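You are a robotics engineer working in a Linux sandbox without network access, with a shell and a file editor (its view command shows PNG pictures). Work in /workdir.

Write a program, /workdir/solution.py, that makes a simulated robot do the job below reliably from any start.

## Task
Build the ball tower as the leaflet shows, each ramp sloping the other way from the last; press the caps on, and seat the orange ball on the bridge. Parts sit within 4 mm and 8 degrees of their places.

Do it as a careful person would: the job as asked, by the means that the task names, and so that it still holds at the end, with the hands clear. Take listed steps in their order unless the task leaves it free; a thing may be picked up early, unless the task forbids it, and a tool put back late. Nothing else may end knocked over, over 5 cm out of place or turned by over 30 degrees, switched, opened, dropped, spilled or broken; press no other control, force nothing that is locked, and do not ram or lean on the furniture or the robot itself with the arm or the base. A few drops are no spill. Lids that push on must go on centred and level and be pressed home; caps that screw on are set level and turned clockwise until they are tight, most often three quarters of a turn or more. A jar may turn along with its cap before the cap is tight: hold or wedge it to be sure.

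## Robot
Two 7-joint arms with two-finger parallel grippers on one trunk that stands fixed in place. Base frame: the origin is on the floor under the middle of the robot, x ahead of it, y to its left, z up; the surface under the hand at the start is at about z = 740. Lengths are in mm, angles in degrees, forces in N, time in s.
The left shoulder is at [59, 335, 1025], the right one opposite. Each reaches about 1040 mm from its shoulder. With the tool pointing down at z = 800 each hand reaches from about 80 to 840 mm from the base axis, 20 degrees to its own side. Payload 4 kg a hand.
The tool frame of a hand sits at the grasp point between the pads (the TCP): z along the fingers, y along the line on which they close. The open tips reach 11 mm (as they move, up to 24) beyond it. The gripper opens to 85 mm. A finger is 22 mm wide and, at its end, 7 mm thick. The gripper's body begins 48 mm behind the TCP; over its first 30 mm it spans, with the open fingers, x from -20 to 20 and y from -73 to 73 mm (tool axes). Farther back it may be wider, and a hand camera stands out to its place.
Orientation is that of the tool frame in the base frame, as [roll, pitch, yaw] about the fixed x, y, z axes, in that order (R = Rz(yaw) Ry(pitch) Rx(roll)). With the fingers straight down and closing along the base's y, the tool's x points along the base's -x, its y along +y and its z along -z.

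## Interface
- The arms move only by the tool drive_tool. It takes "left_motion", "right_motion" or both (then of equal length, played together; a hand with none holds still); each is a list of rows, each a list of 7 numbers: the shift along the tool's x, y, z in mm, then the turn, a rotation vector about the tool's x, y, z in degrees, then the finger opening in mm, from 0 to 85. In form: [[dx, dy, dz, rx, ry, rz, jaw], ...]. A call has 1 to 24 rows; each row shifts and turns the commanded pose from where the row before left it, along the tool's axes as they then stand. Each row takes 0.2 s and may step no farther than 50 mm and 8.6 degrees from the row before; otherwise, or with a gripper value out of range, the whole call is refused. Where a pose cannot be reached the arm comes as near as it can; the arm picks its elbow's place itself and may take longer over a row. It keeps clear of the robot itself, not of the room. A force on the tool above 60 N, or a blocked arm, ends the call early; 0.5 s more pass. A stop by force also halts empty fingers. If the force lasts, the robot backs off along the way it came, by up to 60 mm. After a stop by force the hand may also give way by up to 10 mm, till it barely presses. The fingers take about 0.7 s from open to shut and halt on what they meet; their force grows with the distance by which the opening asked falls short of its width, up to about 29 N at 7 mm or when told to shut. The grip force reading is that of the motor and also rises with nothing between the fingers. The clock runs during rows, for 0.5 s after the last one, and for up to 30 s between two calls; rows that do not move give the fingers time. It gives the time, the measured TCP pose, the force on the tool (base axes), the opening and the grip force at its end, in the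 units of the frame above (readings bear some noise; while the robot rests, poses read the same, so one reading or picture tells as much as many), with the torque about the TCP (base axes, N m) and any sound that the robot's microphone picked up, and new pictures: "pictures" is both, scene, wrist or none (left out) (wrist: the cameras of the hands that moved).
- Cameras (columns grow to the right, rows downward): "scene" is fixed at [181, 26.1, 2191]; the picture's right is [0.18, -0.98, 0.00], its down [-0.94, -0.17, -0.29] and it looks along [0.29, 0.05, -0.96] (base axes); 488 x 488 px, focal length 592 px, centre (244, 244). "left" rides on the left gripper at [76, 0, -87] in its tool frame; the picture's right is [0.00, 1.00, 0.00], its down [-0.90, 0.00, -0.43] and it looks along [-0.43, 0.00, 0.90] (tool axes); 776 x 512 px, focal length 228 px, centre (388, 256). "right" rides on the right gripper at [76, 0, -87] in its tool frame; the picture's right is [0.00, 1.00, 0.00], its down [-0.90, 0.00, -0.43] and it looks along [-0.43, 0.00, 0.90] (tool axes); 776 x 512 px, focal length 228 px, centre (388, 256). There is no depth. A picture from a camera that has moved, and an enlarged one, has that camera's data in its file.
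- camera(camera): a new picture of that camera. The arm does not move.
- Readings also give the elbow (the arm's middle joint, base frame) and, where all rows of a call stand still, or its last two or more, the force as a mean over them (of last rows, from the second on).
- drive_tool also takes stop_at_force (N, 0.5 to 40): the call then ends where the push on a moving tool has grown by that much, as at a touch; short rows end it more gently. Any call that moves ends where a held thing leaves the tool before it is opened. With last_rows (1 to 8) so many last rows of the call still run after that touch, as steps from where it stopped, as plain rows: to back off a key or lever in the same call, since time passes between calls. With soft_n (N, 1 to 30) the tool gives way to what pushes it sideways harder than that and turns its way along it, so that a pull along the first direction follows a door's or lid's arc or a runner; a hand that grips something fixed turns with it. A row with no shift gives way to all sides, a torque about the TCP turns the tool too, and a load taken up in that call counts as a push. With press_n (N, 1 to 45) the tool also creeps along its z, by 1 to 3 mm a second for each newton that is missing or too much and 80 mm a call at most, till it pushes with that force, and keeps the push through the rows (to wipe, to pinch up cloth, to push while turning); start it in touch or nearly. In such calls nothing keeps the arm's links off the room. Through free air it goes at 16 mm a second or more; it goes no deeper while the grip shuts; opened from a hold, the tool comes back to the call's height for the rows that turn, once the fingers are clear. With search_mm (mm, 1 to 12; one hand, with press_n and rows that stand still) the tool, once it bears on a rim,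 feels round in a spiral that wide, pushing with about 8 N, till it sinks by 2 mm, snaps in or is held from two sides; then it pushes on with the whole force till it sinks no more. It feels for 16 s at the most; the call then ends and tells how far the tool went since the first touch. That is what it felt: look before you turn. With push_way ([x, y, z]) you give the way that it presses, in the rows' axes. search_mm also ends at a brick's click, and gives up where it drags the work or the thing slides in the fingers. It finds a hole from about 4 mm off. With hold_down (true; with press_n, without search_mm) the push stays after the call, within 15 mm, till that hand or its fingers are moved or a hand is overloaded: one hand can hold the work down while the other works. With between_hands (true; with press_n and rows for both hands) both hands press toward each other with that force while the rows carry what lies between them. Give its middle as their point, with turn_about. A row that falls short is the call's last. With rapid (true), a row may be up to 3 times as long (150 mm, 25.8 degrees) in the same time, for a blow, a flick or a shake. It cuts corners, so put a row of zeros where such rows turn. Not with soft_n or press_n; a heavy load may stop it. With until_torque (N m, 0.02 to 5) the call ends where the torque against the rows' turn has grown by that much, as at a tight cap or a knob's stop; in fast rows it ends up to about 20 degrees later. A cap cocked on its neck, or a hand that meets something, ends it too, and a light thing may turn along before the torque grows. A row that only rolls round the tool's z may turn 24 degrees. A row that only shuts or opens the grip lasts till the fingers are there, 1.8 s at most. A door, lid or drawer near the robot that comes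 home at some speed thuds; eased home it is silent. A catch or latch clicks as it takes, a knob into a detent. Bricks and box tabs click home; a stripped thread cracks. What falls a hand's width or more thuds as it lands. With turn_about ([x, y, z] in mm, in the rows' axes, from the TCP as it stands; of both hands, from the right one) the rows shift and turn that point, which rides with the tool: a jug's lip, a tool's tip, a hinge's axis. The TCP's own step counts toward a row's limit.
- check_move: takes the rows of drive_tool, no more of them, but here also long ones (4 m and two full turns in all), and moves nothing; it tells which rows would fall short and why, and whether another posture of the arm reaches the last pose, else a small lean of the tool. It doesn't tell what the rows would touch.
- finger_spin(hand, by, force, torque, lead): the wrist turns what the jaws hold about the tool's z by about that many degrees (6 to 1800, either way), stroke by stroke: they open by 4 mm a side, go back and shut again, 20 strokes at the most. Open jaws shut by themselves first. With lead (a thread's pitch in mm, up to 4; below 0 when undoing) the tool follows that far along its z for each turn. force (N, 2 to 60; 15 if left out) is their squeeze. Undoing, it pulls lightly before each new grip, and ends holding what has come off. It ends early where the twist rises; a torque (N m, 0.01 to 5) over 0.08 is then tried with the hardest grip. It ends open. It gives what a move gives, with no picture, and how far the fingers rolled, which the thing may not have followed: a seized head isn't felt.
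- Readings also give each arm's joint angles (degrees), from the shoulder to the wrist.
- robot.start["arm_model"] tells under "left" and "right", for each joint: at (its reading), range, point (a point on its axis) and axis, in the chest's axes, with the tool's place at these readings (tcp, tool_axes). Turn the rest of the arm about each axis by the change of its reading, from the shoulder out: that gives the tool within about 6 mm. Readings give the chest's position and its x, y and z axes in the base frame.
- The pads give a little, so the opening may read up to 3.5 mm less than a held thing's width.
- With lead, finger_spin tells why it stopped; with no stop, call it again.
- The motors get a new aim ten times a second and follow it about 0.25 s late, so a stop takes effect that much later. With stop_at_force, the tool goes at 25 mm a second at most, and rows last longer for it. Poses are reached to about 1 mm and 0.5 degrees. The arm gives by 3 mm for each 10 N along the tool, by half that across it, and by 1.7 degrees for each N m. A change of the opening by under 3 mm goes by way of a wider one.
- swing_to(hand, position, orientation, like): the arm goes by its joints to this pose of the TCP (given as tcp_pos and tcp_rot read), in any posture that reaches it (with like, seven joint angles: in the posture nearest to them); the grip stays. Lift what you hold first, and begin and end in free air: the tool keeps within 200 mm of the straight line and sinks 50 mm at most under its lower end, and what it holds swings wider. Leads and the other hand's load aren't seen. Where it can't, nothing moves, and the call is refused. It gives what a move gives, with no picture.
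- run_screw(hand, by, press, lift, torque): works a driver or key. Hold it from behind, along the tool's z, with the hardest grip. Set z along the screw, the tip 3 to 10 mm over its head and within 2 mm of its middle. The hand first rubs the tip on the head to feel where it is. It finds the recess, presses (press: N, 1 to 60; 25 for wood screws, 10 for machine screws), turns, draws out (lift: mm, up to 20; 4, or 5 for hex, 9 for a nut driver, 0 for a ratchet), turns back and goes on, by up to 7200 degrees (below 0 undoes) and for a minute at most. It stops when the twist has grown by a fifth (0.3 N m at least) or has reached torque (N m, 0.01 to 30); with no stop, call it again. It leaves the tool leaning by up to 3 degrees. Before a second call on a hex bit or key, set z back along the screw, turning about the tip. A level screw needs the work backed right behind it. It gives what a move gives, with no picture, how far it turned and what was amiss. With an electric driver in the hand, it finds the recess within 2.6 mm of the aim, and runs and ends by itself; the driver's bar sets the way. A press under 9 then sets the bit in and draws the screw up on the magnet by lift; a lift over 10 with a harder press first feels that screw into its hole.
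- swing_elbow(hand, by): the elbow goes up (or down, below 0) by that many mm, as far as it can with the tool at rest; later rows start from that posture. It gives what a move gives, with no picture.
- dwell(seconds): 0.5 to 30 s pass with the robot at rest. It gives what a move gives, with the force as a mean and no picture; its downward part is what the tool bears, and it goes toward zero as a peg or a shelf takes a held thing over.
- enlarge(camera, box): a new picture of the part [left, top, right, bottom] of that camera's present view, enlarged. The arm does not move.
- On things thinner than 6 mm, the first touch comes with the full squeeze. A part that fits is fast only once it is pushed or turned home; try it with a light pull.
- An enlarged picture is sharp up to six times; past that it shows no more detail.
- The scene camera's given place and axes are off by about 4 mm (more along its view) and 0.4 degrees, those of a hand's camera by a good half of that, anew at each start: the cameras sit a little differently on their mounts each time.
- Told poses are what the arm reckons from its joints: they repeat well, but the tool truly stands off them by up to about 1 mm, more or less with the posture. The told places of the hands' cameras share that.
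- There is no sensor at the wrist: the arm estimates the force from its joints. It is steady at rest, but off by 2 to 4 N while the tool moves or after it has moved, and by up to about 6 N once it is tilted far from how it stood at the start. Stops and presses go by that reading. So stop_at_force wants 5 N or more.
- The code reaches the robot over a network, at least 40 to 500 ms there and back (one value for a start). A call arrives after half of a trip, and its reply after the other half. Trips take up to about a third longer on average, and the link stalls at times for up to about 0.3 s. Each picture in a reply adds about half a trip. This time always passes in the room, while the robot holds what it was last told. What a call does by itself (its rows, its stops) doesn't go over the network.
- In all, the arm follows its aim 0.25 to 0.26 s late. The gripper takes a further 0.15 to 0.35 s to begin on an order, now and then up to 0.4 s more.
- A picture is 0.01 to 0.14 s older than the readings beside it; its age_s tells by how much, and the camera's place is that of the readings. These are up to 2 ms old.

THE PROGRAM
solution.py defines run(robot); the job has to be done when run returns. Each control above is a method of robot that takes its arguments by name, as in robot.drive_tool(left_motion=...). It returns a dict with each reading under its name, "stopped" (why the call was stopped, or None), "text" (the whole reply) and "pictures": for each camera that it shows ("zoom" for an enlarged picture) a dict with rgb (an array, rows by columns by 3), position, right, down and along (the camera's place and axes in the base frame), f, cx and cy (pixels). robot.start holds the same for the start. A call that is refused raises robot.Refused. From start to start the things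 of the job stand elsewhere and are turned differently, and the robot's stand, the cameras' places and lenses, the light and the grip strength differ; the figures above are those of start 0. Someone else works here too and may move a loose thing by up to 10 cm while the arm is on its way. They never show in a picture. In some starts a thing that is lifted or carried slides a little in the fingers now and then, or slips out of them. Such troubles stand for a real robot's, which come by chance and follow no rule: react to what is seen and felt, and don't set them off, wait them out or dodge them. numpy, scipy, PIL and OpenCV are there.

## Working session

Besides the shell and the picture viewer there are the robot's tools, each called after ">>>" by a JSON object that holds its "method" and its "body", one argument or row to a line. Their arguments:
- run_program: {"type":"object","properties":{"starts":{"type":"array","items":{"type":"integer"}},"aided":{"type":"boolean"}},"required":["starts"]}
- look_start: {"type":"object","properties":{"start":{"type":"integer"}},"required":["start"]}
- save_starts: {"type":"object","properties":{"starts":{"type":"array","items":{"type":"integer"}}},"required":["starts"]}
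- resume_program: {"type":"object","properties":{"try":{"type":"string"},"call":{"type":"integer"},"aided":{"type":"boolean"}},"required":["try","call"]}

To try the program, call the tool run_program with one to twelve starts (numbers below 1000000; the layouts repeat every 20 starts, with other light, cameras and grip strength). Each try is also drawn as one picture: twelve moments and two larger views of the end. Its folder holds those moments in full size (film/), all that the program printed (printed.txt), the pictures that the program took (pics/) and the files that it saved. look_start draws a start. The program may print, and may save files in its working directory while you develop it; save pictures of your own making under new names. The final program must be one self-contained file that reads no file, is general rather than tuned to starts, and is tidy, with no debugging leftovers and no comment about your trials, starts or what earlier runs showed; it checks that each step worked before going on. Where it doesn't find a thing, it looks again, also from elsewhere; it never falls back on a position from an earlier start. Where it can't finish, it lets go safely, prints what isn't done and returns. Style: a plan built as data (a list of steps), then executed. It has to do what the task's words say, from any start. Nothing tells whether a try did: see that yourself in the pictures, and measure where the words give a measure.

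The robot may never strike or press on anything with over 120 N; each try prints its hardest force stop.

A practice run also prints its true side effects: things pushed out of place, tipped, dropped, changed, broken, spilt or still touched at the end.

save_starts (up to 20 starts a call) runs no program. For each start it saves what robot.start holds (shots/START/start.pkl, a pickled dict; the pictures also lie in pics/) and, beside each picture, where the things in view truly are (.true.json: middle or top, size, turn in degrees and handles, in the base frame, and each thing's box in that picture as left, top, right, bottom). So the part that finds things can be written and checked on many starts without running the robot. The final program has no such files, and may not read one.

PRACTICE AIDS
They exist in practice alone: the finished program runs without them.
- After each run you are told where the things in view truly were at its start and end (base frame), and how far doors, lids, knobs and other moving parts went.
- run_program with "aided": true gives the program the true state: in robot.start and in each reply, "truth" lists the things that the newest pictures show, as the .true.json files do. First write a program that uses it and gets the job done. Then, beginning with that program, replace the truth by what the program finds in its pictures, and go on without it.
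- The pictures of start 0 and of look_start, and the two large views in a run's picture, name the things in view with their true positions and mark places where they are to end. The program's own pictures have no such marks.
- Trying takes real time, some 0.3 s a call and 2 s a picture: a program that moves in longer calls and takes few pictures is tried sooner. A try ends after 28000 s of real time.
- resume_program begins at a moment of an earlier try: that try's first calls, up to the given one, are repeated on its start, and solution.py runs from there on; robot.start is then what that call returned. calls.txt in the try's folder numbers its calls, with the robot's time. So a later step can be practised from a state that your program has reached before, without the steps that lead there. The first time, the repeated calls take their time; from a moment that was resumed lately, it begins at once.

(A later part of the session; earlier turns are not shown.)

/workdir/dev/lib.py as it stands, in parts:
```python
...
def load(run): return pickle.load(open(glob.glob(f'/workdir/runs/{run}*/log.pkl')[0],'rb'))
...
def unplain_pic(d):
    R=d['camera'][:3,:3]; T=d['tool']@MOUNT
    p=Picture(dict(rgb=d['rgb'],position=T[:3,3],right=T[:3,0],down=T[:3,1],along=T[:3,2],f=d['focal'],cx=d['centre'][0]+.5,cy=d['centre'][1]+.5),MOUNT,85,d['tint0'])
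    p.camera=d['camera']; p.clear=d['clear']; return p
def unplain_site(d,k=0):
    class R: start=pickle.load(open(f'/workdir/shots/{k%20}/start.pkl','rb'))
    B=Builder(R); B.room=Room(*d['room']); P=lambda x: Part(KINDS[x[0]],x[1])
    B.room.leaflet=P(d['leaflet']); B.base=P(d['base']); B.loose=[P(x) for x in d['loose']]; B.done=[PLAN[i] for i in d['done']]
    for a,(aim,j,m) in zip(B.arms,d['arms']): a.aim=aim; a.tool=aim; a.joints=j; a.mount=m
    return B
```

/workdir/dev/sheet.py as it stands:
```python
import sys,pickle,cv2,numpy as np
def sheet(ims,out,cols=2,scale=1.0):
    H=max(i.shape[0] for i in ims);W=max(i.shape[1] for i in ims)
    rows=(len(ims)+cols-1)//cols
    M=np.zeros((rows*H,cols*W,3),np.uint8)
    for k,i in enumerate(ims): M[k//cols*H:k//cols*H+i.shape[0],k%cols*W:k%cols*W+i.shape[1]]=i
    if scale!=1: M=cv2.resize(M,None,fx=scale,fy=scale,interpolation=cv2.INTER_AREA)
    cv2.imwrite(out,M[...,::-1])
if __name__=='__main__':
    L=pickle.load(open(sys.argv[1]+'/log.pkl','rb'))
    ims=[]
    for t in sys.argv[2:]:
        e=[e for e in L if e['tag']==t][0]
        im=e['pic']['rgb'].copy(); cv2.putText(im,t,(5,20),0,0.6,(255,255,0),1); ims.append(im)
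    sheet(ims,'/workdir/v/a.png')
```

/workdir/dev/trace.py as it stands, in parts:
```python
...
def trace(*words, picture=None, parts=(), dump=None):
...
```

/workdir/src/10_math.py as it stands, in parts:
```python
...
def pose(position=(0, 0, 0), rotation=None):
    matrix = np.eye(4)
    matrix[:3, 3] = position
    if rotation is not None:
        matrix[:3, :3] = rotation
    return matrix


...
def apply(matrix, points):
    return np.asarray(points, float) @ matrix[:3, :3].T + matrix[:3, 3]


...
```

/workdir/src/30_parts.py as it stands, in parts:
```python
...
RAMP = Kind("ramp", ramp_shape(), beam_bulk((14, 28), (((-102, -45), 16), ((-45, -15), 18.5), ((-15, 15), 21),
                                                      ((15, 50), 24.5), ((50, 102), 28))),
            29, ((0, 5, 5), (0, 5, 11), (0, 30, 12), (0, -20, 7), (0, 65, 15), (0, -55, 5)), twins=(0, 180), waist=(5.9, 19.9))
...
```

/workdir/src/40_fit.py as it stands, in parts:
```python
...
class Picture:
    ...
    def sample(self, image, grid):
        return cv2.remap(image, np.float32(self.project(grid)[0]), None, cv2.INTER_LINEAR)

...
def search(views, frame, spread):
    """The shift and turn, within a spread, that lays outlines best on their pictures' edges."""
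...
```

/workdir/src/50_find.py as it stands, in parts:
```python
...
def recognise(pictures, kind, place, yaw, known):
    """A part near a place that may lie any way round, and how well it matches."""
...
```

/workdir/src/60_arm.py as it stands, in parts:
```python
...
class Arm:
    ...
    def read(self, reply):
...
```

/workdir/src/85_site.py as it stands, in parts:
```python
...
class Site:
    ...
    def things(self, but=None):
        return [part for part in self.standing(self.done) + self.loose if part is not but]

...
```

```bash
cd /workdir; for s in 162 163 166 168 169 170; do echo == $s; grep "DROP\|TROUBLE\|STEP 0\|  ! .*\(thud\|stopped\)" runs/020_start$s/trace.txt | cut -c6-150 | awk '!(seen[substr($0,6)]++>0)' | head -24; done
```

```text
== 162
c42 DROPS [5, 6, 10, 15] 
c109 DROP ramp [496.8 -14.5 846.6] 8 13 
c115 TROUBLE harness drop 
c183 DROP blue pillar [330.3  87.1 877.3] 7 9 
c289 DROP red pillar [402.5 -40.6 901.3] 12 17 
c290   ! drive_tool  thud d 
c394 STEP 0 ramp right [502.8 -46.6] cost 6.2 [15.8  0.  -0. ] [179.9   0.1 -55. ] 30.0 30.0 
c397 TROUBLE the ramp is not where it was 
c445 STEP 0 ramp right [502.6 -46.6] cost 6.2 [15.8  0.  -0. ] [179.9   0.1 -55. ] 30.0 30.0 
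c478 STEP 0 ramp right [502.7 -46.7] cost 6.2 [15.8  0.  -0. ] [179.8   0.1 -55. ] 30.0 30.0 
c526 TROUBLE no ramp is within reach 
c563 STEP 0 ramp right [502.8 -46.6] cost 6.1 [15.8  0.  -0. ] [179.9   0.1 -55. ] 30.0 30.0 
c579 TROUBLE the ramp does not sit well in the fingers 
c580   ! drive_tool stopped in row 15 (right hand): the force on the tool changed by as much as None t 
c632 TROUBLE no ramp is to be seen 
== 163
c34 DROPS [4, 7, 10, 12] 
c87 DROP yellow pillar [ 612.1 -306.1  835.8] 2 6 
c93 TROUBLE harness drop 
c117 STEP 0 yellow pillar right [ 610.2 -306.1] cost 2.7 [-27.9   0.   -0. ] [90.   1.6  0. ] 39.0 39.0 
c131 STEP 0 yellow pillar right [315.3 -49.4] cost 7.7 [-90. -45.   0.] [-30.  45.   0.] 39.0 39.0 
c197 DROP red pillar [ 582.7 -206.6  884.2] 7 7 
c203 TROUBLE harness drop 
c229 TROUBLE the red pillar is not where it was 
c302 DROP red pillar [ 691.5 -137.4  930.9] 6 11 
c303   ! drive_tool  thud d 
c371 DROP blue pillar [ 508.7 -104.6  966.4] 9 14 
c453 STEP 0 blue pillar right [ 514.8 -108.7] cost 15.2 [ 58. -30.   0.] [-90.4 -30.    0.8] 56.0 56.0 
c460 TROUBLE the fingers missed the blue pillar 
c461   ! drive_tool stopped in row 3 (right hand): the force on the tool changed by as much as  None t 
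c491 STEP 0 blue pillar right [ 515. -109.] cost 15.0 [ 58. -30.  -0.] [-90.6 -30.1   1.2] 56.0 56.0 
c498   ! drive_tool stopped in row 2 (right hand): the force on the tool changed by as much as  None t 
c528 STEP 0 blue pillar right [ 515.1 -108.2] cost 15.1 [ 58.3 -30.    0. ] [-90.4 -30.    0.8] 56.0 56.0 
c533   ! drive_tool stopped in row 1 (right hand): the held thing left the tool; the commanded  None e 
c565 STEP 0 blue pillar right [ 540.4 -124.4] cost 17.9 [ 59.8 -15.   -0. ] [ 90.3 -15.   -1. ] 45.0 56.0 
c604 STEP 0 blue pillar right [ 510.  -105.3] cost 12.1 [ 59.9 -30.   -0. ] [-88.2 -30.   -3.6] 56.0 56.0 
c641 STEP 0 blue pillar right [ 511.7 -102.9] cost 12.0 [ 59.8 -30.   -0. ] [-88.1 -29.9  -3.8] 56.0 56.0 
== 166
c35 DROPS [13, 14, 15, 19] 
c218 DROP red pillar [591.3 -17.8 975.8] 10 10 
c219   ! drive_tool  thud, thud d 
c224 TROUBLE harness drop 
c271 DROP ramp [438.7 206.7 991.5] 11 23 
c272   ! drive_tool  thud d 
c308 STEP 0 ramp right [428.3 194.7] cost 9.9 [ 6.1 15.  -0. ] [-108.2   12.3  -57. ] 30.0 30.0 
c310 TROUBLE the ramp is not where it was 
c342 STEP 0 ramp right [428.4 194.8] cost 9.9 [ 6.1 15.  -0. ] [-108.3   12.4  -57. ] 30.0 30.0 
c383 STEP 0 ramp right [428.3 194.9] cost 9.9 [ 6.1 15.  -0. ] [-108.3   12.4  -57. ] 30.0 30.0 
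c398 TROUBLE the ramp does not sit well in the fingers 
c399   ! drive_tool stopped in row 17 (right hand): the force on the tool changed by as much as None t 
c453 TROUBLE no ramp is to be seen 
c485 STEP 0 ramp right [426.7 194.4] cost 9.5 [10.4 15.  -0. ] [-108.    12.2  -56.9] 30.0 30.0 
c545 DROP blue pillar [ 737.4 -106.2 1008.1] 9 14 
c575 TROUBLE no blue pillar is to be seen 
c629 TROUBLE no blue pillar is within reach 
== 168
c42 DROPS [4, 5, 9, 18] 
c95 DROP yellow pillar [362.7  -5.8 844.7] 7 7 
c101 TROUBLE harness drop 
c133 STEP 0 yellow pillar right [363.7  -6.4] cost 14.7 [179.6 -45.   -0. ] [ 0.  44.7 -0. ] 39.0 39.0 
c148 STEP 0 yellow pillar left [ 438.5 -140.7] cost 6.7 [180.  40.  -0.] [-105.  -50.    0.] 39.0 39.0 
c160   ! drive_tool stopped in row 18 (left hand): the force on the tool changed by as much as  None t 
c164   ! drive_tool stopped in row 19 (left hand): the force on the tool changed by as much as  None t 
c177 TROUBLE the yellow pillar does not go onto its seat 
c178   ! drive_tool stopped in row 15 (left hand): the force on the tool changed by as much as  None t 
c202 STEP 0 yellow pillar right [ 401.3 -140.1] cost 5.8 [-0.6 40.  -0. ] [105.  -49.5  -0. ] 39.0 39.0 
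c241 DROP ramp [490.8 -34.3 858.2] 14 14 
c339 DROP blue pillar [ 658.7 -317.5  832. ] 1 12 
c439 TROUBLE no ramp is within reach 
== 169
c35 DROPS [9, 10, 12, 14] 
c142 TROUBLE the ramp is not where it was 
c182 DROP blue pillar [ 476.2 -123.1  920.2] 7 13 
c183   ! drive_tool  thud d 
c188 TROUBLE harness drop 
c229 DROP red pillar [ 545.3 -103.2  926.8] 7 14 
c295 DROP blue pillar [387.   39.  963.1] 13 15 
c369 DROP ramp [472.9  22.7 989.7] 12 12 
c426 TROUBLE no run-out is within reach 
== 170
c36 DROPS [4, 6, 12, 15] 
c36 STEP 0 cap right [672.8 -21.7] cost 2.3 [45. -0. -0.] [45.  0. -0.] 37.0 37.0 
c103 DROP yellow pillar [ 572.3 -120.8  843.1] 9 10 
c109 TROUBLE harness drop 
c133 TROUBLE no yellow pillar is within reach 
```

```bash
cd /workdir && ls runs/020_start162/film | tail -5; python3 - <<'E'
import cv2,glob,numpy as np
ims=[]
for s in (162,163,166,168,169,170):
    f=sorted(glob.glob(f'runs/020_start{s}/film/*'))
    f=[x for x in f if x.endswith('png')]
    im=cv2.imread(f[11]); print(f[11],im.shape)
    h,w=im.shape[:2]; im=im[int(h*.15):int(h*.75),int(w*.05):int(w*.75)]
    ims.append(cv2.resize(im,(560,480),interpolation=cv2.INTER_CUBIC))
cv2.imwrite('v/a.png',np.vstack([np.hstack(ims[:3]),np.hstack(ims[3:])]))
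E
```

```text
07_697s.png
08_917s.png
09_1073s.png
10_1264s.png
11_1419s.png
runs/020_start162/film/11_1419s.png (400, 640, 3)
runs/020_start163/film/11_1417s.png (400, 640, 3)
runs/020_start166/film/11_1466s.png (400, 640, 3)
runs/020_start168/film/11_1263s.png (400, 640, 3)
runs/020_start169/film/11_1556s.png (400, 640, 3)
runs/020_start170/film/11_643s.png (400, 640, 3)
```

View /workdir/v/a.png

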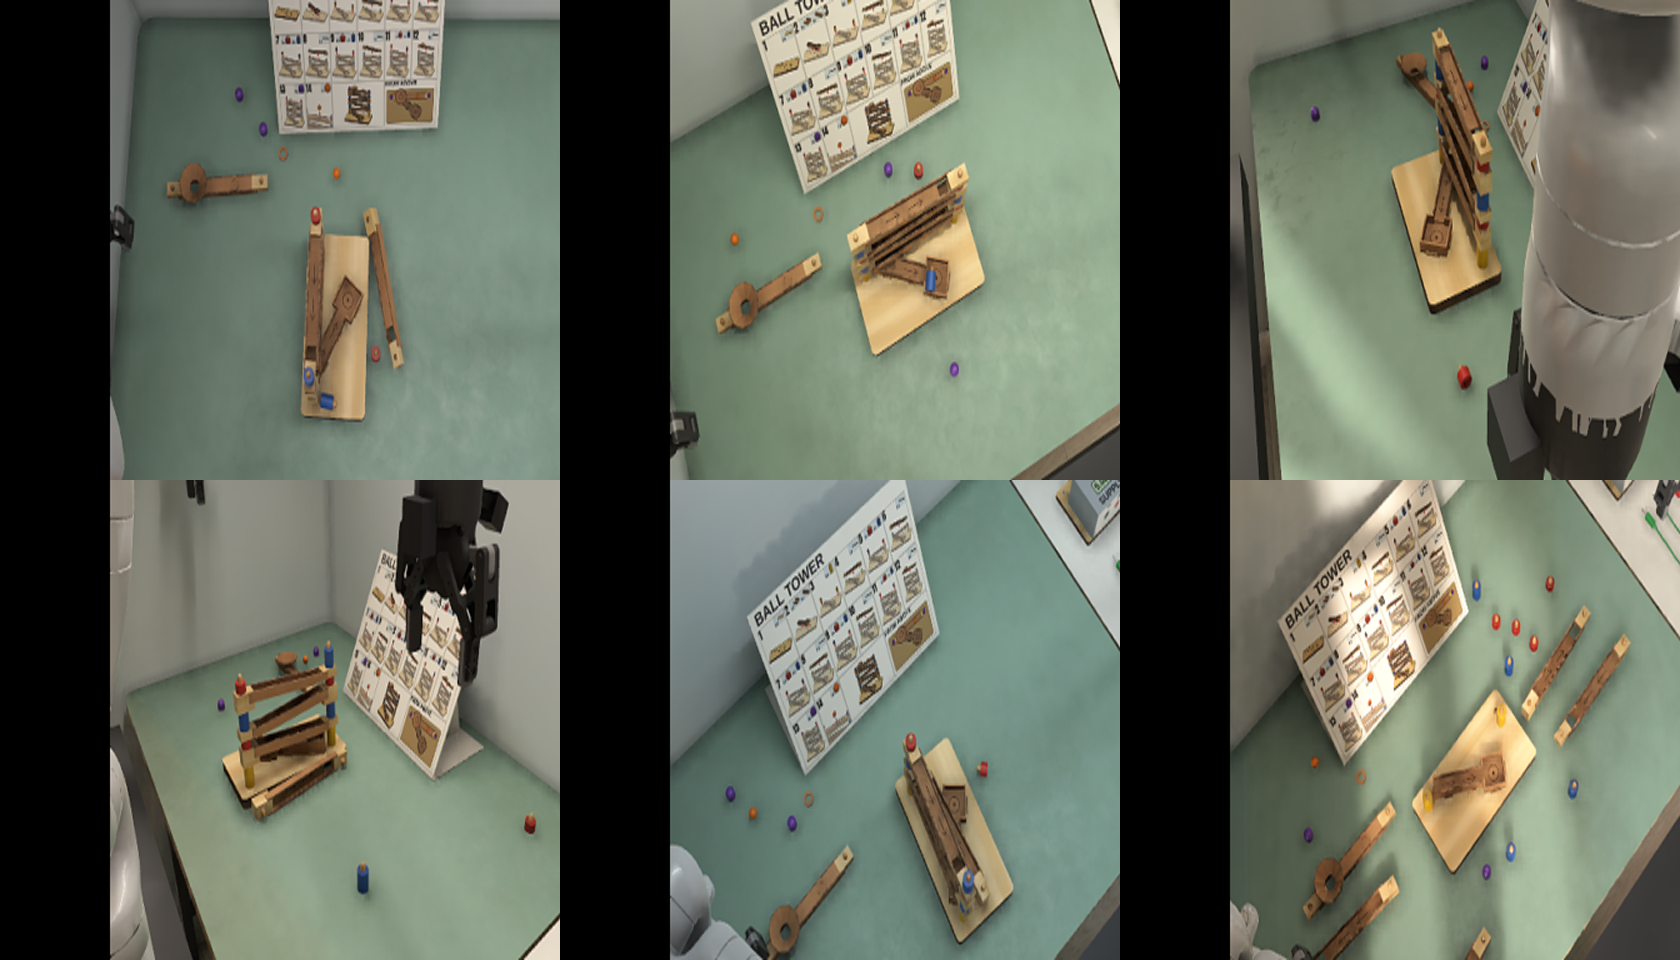

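```bash
cd /workdir && python3 - <<'E'
import glob,re,pickle,numpy as np
np.set_printoptions(precision=0,suppress=True,linewidth=200)
tot=0
for d in sorted(glob.glob('runs/01[2-9]*')):
    try: T=open(d+'/trace.txt').read().split('\n')
    except: continue
    steps=sum('STEP' in l for l in T); tot+=steps
    for i,l in enumerate(T):
        if 'held thing left' in l or 'has left the fingers' in l:
            st=[x for x in T[:i] if 'STEP' in x][-1]
            c=int(re.search(r' c(\d+)',l)[1]); hand='left' if ' left [' in st else 'right'
            try:
                L=pickle.load(open(d+'/truth.pkl','rb')); r=[x[2] for x in L if x[0]==c][0]; p=np.array(r[hand+'_tcp_pos'])
            except Exception as e: p=None
            print(d[5:],st[10:62],'|',l[5:50],p)
print(tot)
E
```

```text
013_start140 STEP 4 ramp left [549.2 454.8] cost 1.3 [-88.7   0.  | c123   ! drive_tool stopped in row 8 (left ha NoneTraceback (most recent call last):
  File "<stdin>", line 11, in <module>
TypeError: 'NoneType' object is not subscriptable
```

```bash
cd /workdir && python3 - <<'E'
import glob,re,pickle,numpy as np
np.set_printoptions(precision=0,suppress=True,linewidth=200)
tot=0;runs=0
for d in sorted(glob.glob('runs/01[2-9]*')):
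    try: T=open(d+'/trace.txt').read().split('\n')
    except: continue
    steps=sum('STEP' in l for l in T); tot+=steps
    for i,l in enumerate(T):
        if 'held thing left' in l or 'has left the fingers' in l:
            S=[x for x in T[:i] if 'STEP' in x]; st=S[-1]
            m=re.search(r' c(\d+)',l)
            if not m: continue
            c=int(m[1]); hand='left' if ' left [' in st else 'right'; c0=int(re.search(r' c(\d+)',st)[1])
            try:
                L=pickle.load(open(d+'/truth.pkl','rb')); r=[x[2] for x in L if x[0]==c][0]; p=np.array(r[hand+'_tcp_pos'])
            except Exception as e: p=None
            print(d[5:],len(S),st[10:52],'| +%d'%(c-c0),l[25:45],p)
print(tot)
E
```

```text
013_start140 5 STEP 4 ramp left [549.2 454.8] cost 1.3 [- | +9 stopped in row 8 (le None
014_start147 13 STEP 8 ramp right [ 390.7 -365.8] cost 3.0 | +8 stopped in row 7 (ri None
014_start147 13 STEP 8 ramp right [ 390.7 -365.8] cost 3.0 | +8 ht arm stopped: stop None
015_start142 8 STEP 6 ramp right [ 512.5 -275.8] cost 1.2 | +9 stopped in row 1 (ri [ 511. -278.  821.]
015_start142 8 STEP 6 ramp right [ 512.5 -275.8] cost 1.2 | +11 ht arm stopped: stop [ 512. -280.  821.]
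016_start152 4 TEP 3 yellow pillar right [ 885.7 -110.9]  | +8 topped in row 1 (rig [ 878. -118.  830.]
016_start152 4 TEP 3 yellow pillar right [ 885.7 -110.9]  | +10 t arm stopped: stopp [ 877. -118.  829.]
018_start155 1 TEP 2 catch pad right [ 851.  -332.1] cost | +8 topped in row 4 (rig [ 863. -327.  822.]
018_start155 1 TEP 2 catch pad right [ 851.  -332.1] cost | +8 t arm stopped: stopp [ 863. -327.  822.]
018_start159 17 STEP 11 red pillar right [ 572.8 -264.1] c | +8 stopped in row 15 (r [332. 216. 994.]
018_start159 17 STEP 11 red pillar right [ 572.8 -264.1] c | +10 ht arm stopped: stop [338. 212. 993.]
018_start167 13 STEP 9 blue pillar right [ 817.3 -264.8] c | +9 stopped in row 22 (r [381.   4. 964.]
018_start167 13 STEP 9 blue pillar right [ 817.3 -264.8] c | +11 ht arm stopped: stop [384.  -1. 965.]
596
```

```bash
cd /workdir && sed -n '/c394 STEP 0/,/c632 TROUBLE/p' runs/020_start162/trace.txt | grep -v "find \|view \|dump\|audit\|effort" | awk '!(seen[substr($0,6,40)]++>0)' | cut -c6-150 | head -40; grep "recognise ramp" runs/020_start162/trace.txt | head -4 | cut -c6-150;  cat dev/ps.py
```

```text
c394 STEP 0 ramp right [502.8 -46.6] cost 6.2 [15.8  0.  -0. ] [179.9   0.1 -55. ] 30.0 30.0 
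c397 pick ramp [-1.   0.7  2.8] match 0.68 [p88]
c397 TROUBLE the ramp is not where it was 
c414   hint ramp [453. 128. 775.] 357.0 0.68 
c414   hint ramp [507. -55. 755.] 192.0 0.66 
c414   hint ramp [525. 122. 775.] 177.0 0.61 
c414   hint ramp [567. -43. 755.] 192.0 0.59 
c414   hint ramp [ 354. -571.  850.] 270.0 0.59 
c414   hint ramp [ 270. -553.  850.] 267.0 0.58 
c414   hint ramp [ 270. -499.  850.] 267.0 0.57 
c414   hint ramp [444. -73. 755.] 12.0 0.55 
c414   hint ramp [390. 131. 775.] 357.0 0.55 
c414   hint ramp [ 327. -571.  810.] 270.0 0.53 
c421   recognise ramp [453.5 111.5 781.1] -179 98 0.60 [p89]
c429   recognise ramp [507.8 -64.9 754.2] 16 90 0.78 [p92]
c429   hint blue pillar [315.  83. 751.] 0.0 0.63 
c429   hint blue pillar [339.  74. 791.] 0.0 0.55 
c429   hint blue pillar [393.  59. 881.] 0.0 0.50 
c429   hint blue pillar [420.  53. 931.] 0.0 0.36 
c438   recognise blue pillar [328.   82.9 766.4] 83 91 0.53 [p95]
c445   recognise blue pillar [327.1  72.2 770.4] -99 91 0.72 [p98]
c445 stock 8 14 
c445 STEP 0 ramp right [502.6 -46.6] cost 6.2 [15.8  0.  -0. ] [179.9   0.1 -55. ] 30.0 30.0 
c448 pick ramp [-0.7  0.9  2. ] match 0.59 [p107]
c448 TROUBLE the ramp is not where it was 
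c465   hint ramp [510. -58. 755.] 15.0 0.69 
c465   hint ramp [453. 128. 775.] 357.0 0.67 
c465   hint ramp [525. 122. 775.] 177.0 0.60 
c465   hint ramp [570. -43. 755.] 192.0 0.60 
c465   hint ramp [444. -73. 755.] 12.0 0.57 
c465   hint ramp [384. 131. 775.] 357.0 0.55 
c465   hint ramp [ 228. -562.  850.] 90.0 0.53 
c465   hint ramp [438.  65. 850.] 0.0 0.51 
c465   hint ramp [498.  65. 850.] 177.0 0.51 
c471   recognise ramp [507.9 -64.9 753.8] 16 90 0.78 [p108]
c471   hint blue pillar [321.  83. 751.] 0.0 0.74 
c471   hint blue pillar [345.  71. 821.] 0.0 0.47 
c471   hint blue pillar [372.  62. 901.] 0.0 0.43 
c478   recognise blue pillar [328.6  82.4 770.2] 81 89 0.66 [p111]
c478 stock 8 14 
c42   recognise ramp [572.  302.3 758.4] -86 2 0.89 [p1]
c42   recognise ramp [572.  302.3 758.4] -86 2 0.89 [p2]
c42   recognise ramp [572.  302.3 758.4] -86 2 0.89 [p3]
c145   recognise ramp [571.9 302.4 757.6] -86 1 0.88 [p17]
import sys,glob,cv2
sys.path.insert(0,'/workdir/dev')
from sheet import sheet
d=glob.glob(f'/workdir/runs/{sys.argv[1]}*')[0]; ims=[]
for k in sys.argv[2:]:
    im=cv2.imread(f'{d}/p{int(k):03d}.jpg')[...,::-1].copy(); cv2.putText(im,'p'+k,(5,25),0,0.9,(255,255,0),2); ims.append(im)
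n=len(ims); sheet(ims,'/workdir/v/a.png',cols=1 if n==1 else 2 if n<=4 else 3,scale=1 if n<=2 else .8 if n<=4 else .6)
```

```bash
cd /workdir && sed -n '/c563 STEP 0/,/c580 /p' runs/020_start162/trace.txt | cut -c6-150; python3 dev/ps.py 020_start162 88 92 93 107
```

```text
c563 STEP 0 ramp right [502.8 -46.6] cost 6.1 [15.8  0.  -0. ] [179.9   0.1 -55. ] 30.0 30.0 
c566 pick ramp [-0.9  1.   2.2] match 0.61 [p154]
c570 width 16.0 
c574 held [-0.1  0.5 -3.7  0.   0.8  0.1] 0.13 
c579 TROUBLE the ramp does not sit well in the fingers 
c580   ! drive_tool stopped in row 15 (right hand): the force on the tool changed by as much as None t 
```

View /workdir/v/a.png

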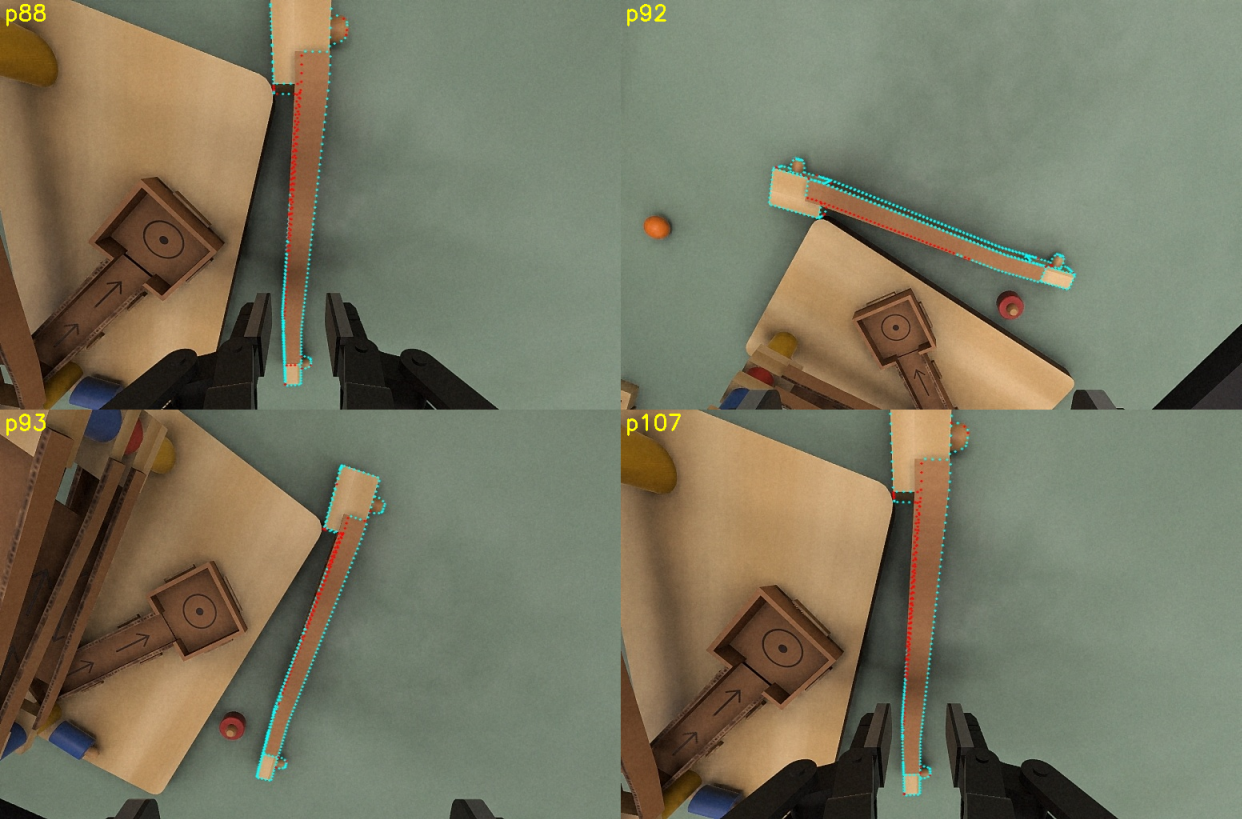

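```bash
cd /workdir && ls runs/020_start162/d4*.pkl | tr '\n' ' '; cat > dev/t21.py <<'E'
exec(open('/workdir/dev/lib.py').read())
P,S,name,place,yaw=pickle.load(open('/workdir/runs/020_start162/d429.pkl','rb')); P=[unplain_pic(p) for p in P]; B=unplain_site(S,162)
part,sc=recognise(P,RAMP,place,yaw,B.things()); print(sc,part.middle,part.pose[:3,:3])
ys=14.5*np.sign(part.pose[2,1]); out=[]
for p in P:
    xs=np.arange(-135,135,0.18); zs=np.arange(42,-6,-0.18)
    g=np.stack(np.broadcast_arrays(xs[None],ys,zs[:,None]),-1)
    im=p.sample(p.rgb,apply(part.pose,g)).copy()
    for z in range(0,40,5): im[int((42-z)/.18),::6]=(0,255,255)
    for x in range(-130,131,10): im[::6,int((x+135)/.18)]=(0,255,255) if x%50 else (255,0,0)
    out.append(im)
cv2.imwrite('/workdir/v/a.png',np.vstack(out)[...,::-1])
E
python3 dev/t21.py
```

```text
runs/020_start162/d414.pkl runs/020_start162/d421.pkl runs/020_start162/d429.pkl runs/020_start162/d438.pkl runs/020_start162/d445.pkl runs/020_start162/d465.pkl runs/020_start162/d471.pkl runs/020_start162/d478.pkl runs/020_start162/d498.pkl 0.7807881773399015 [507.77 -64.9  754.22] [[ 0.96 -0.    0.27]
 [ 0.27  0.   -0.96]
 [ 0.    1.    0.  ]]
```

View /workdir/v/a.png

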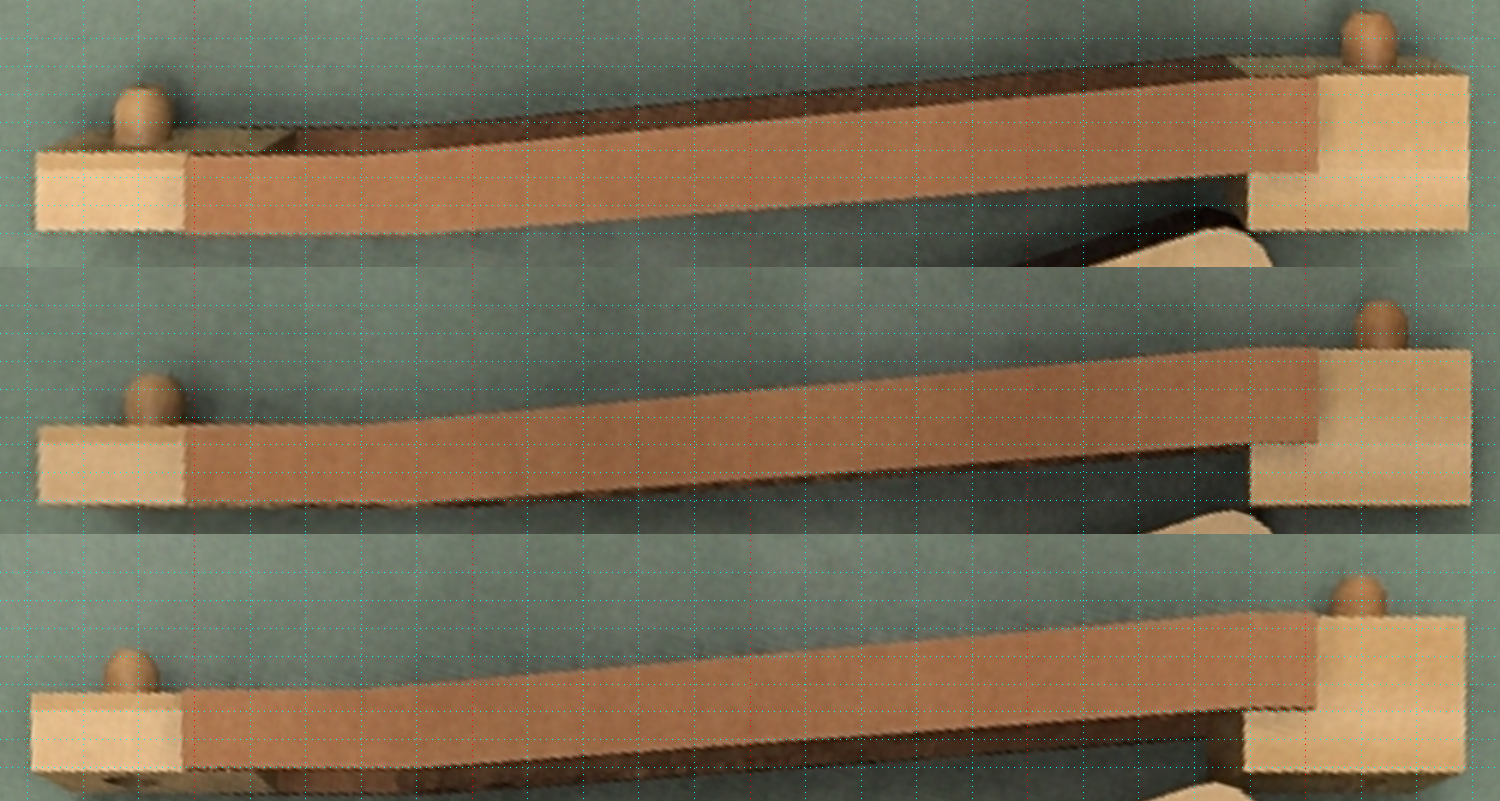

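```bash
cd /workdir && sed -n '/c133 STEP 0/,/c232 /p' runs/020_start168/trace.txt | grep -v "find \|view \|dump\|audit\|effort\|hint" | awk '!(seen[substr($0,6,40)]++>0)' | cut -c6-150 | head -40; echo; sed -n '/c109 TROUBLE/,/c133 TROUBLE/p' runs/020_start170/trace.txt | grep -v "find \|view \|dump" | cut -c6-150 | head -14
```

```text
c133 STEP 0 yellow pillar right [363.7  -6.4] cost 14.7 [179.6 -45.   -0. ] [ 0.  44.7 -0. ] 39.0 39.0 
c135 pick yellow pillar [-0.1 -0.2 -0.6] match 0.99 [p26]
c139 width 22.9 
c143 held [ 0.1  0.1 -0.1 -0.   1.   0. ] 0.93 
c144 down False [ 0.8 -0.  -0.5 -0.3 -0.1 -0.1] [-1.1  2.  -0.3] 22.9 
c148 placed [ 0.5  0.7 -0.2  0.  -0.4 -1. ] off 0.9 0.93 [p27]
c148 STEP 0 yellow pillar left [ 438.5 -140.7] cost 6.7 [180.  40.  -0.] [-105.  -50.    0.] 39.0 39.0 
c152 pick yellow pillar [-0.2 -0.3 -0.8] match 0.93 [p28]
c156 width 22.4 
c159 held [ 0.1 -0.1  0.8  0.1  0.4 -0. ] 0.88 
c160   ! drive_tool stopped in row 18 (left hand): the force on the tool changed by as much as  None t 
c160 down True [ 7.6  2.  -6.2  0.2  0.4  0.4] [0.7 1.2 0.9] 22.4 
c163 held [-0.   0.1  0.  -0.   0.1  0. ] 0.87 
c164   ! drive_tool stopped in row 19 (left hand): the force on the tool changed by as much as  None t 
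c164 down True [ 8.  -0.5 -5.7 -0.3 -0.1  0. ] [1.4 2.2 0.8] 22.4 
c167 held [-0.   0.   0.1 -0.1  0.   0. ] 0.85 
c168   ! drive_tool stopped in row 18 (left hand): the force on the tool changed by as much as  None t 
c168 down True [ 7.5 -0.5 -6.3 -0.2  0.  -0. ] [0.5 2.5 1.9] 22.4 
c171 held [-0.  0. -0. -0.  0.  0.] 0.89 
c172   ! drive_tool stopped in row 19 (left hand): the force on the tool changed by as much as  None t 
c172 down True [ 7.6 -0.4 -6.  -0.2  0.2  0. ] [0.  2.5 0.6] 22.4 
c177 TROUBLE the yellow pillar does not go onto its seat 
c178   ! drive_tool stopped in row 15 (left hand): the force on the tool changed by as much as  None t 
c202   recognise yellow pillar [ 425.3 -140.4  751.1] -1 90 0.85 [p29]
c202 stock 18 4 
c202 STEP 0 yellow pillar right [ 401.3 -140.1] cost 5.8 [-0.6 40.  -0. ] [105.  -49.5  -0. ] 39.0 39.0 
c204 pick yellow pillar [0.4 0.5 0.1] match 0.98 [p38]
c208 width 22.4 
c212 held [ 0.1 -0.2 -1.7  0.1  1.8 -0. ] 0.94 
c213 down False [ 0.4  0.9  0.4 -0.1  0.1 -0. ] [-0.3 -1.4 -0.8] 22.4 
c217 placed [ 0.7 -0.9 -1.7 -0.   0.2 -0. ] off 2.0 1.00 [p39]
c217 STEP 3 yellow pillar left [ 310.6 -104.1] cost 0.0 [-60.   0.   0.] [-60.7   0.    0. ] 39.0 39.0 
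c220 pick yellow pillar [ 0.3 -0.8 -0.1] match 0.99 [p40]
c224 width 22.9 
c227 held [-0.1 -0.  -0.5  0.1  0.5 -0. ] 0.96 
c227 seat [-0.3  0.5 -0.1] 0.96 [p41]
c228 down False [-0.2  0.2  0.8  0.1 -0.4  0.1] [-1.   2.9  2.7] 22.9 
c232 placed [ 0.3 -0.1 -0.8 -0.2  0.6  0. ] off 0.8 0.98 [p42]

c109 TROUBLE harness drop 
c126 audit base [-0.1 -0.   0. ] 0.87 
c126 audit 3 yellow pillar 0.74 [ 0.1 -0.8 -0.7 -0.2  0.   0. ] 
c126 audit 2 run-out 0.85 [-0.2 -0.2 -1.9  0.1  0.1  0.1] 
c126 audit 2 catch pad 0.85 [ 0.6  0.3 -1.8 -0.1 -0.1 -0.1] 
c126   hint yellow pillar [ 573. -119.  781.] 0.0 0.64 
c133   recognise yellow pillar [ 573.6 -120.8  772.8] 0 180 0.98 [p13]
c133   recognise yellow pillar [ 573.6 -120.8  772.8] 0 180 0.98 [p14]
c133   recognise yellow pillar [ 573.6 -120.8  772.8] 0 180 0.98 [p15]
c133 stock 18 4 
c133 TROUBLE no yellow pillar is within reach 
```

```bash
cd /workdir && sed -n '/c371 DROP/,/c491 STEP/p' runs/020_start163/trace.txt | grep -v "find \|view \|dump\|audit\|effort\|hint" | awk '!(seen[substr($0,6,40)]++>0)' | cut -c6-150 | tail -12; echo; sed -n '/c545 DROP/,/c629 TROUBLE/p' runs/020_start166/trace.txt | grep -v "find \|view \|dump\|audit" | awk '!(seen[substr($0,6,40)]++>0)'| cut -c6-150 | head -34
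```

```text
c448 held [-0.   0.3 -0.9 -0.  -0.4  0.2] 0.91 
c448 seat [-0.1 -0.8 -0.2] 0.88 [p95]
c449 down False [-0.1 -0.1  0.3  0.2 -0.1  0.1] [ 0.2 -0.9  0.8] 29.0 
c453 placed [ 0.3 -0.6 -1.  -1.  -0.  -0.3] off 1.9 0.89 [p96]
c453 STEP 0 blue pillar right [ 514.8 -108.7] cost 15.2 [ 58. -30.   0.] [-90.4 -30.    0.8] 56.0 56.0 
c456 pick blue pillar [-0.1 -0.3  2. ] match 0.83 [p97]
c460 width 56.1 
c460 TROUBLE the fingers missed the blue pillar 
c461   ! drive_tool stopped in row 3 (right hand): the force on the tool changed by as much as  None t 
c491   recognise blue pillar [ 532.  -119.6  775.3] -32 89 0.80 [p98]
c491 stock 7 15 
c491 STEP 0 blue pillar right [ 515. -109.] cost 15.0 [ 58. -30.  -0.] [-90.6 -30.1   1.2] 56.0 56.0 

c545 DROP blue pillar [ 737.4 -106.2 1008.1] 9 14 
c546   ! drive_tool  thud d 
c551 TROUBLE harness drop 
c568   hint red pillar [ 516. -144.  751.] 0.0 0.65 
c575   recognise red pillar [ 517.3 -138.9  751.9] -265 89 0.73 [p137]
c575 stock 6 15 
c575 TROUBLE no blue pillar is to be seen 
c592   hint red pillar [ 516. -144.  751.] 0.0 0.64 
c598   recognise red pillar [ 516.6 -138.9  750.2] -265 89 0.62 [p146]
c598 stock 5 15 
c598 TROUBLE no blue pillar is to be seen 
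c615   hint blue pillar [642.  72. 771.] 0.0 0.45 
c622   recognise blue pillar [639.3  66.7 771. ] -98 91 0.79 [p155]
c622   hint red pillar [ 516. -144.  751.] 0.0 0.65 
c629   recognise red pillar [ 516.9 -138.9  750.7] -265 89 0.71 [p158]
c629 stock 7 15 
c629 TROUBLE no blue pillar is within reach 
```

```bash
cd /workdir && python3 - <<'E'
import sys,cv2
sys.path.insert(0,'dev')
from sheet import sheet
ims=[]
for s,k in ((163,97),(163,98),(166,137),(166,138),(166,155),(162,98)):
    im=cv2.imread(f'runs/020_start{s}/p{k:03d}.jpg')[...,::-1].copy(); cv2.putText(im,f'{s} p{k}',(5,25),0,0.9,(255,255,0),2); ims.append(im)
sheet(ims,'v/a.png',cols=3,scale=.65)
E
```

```text
(no output)
```

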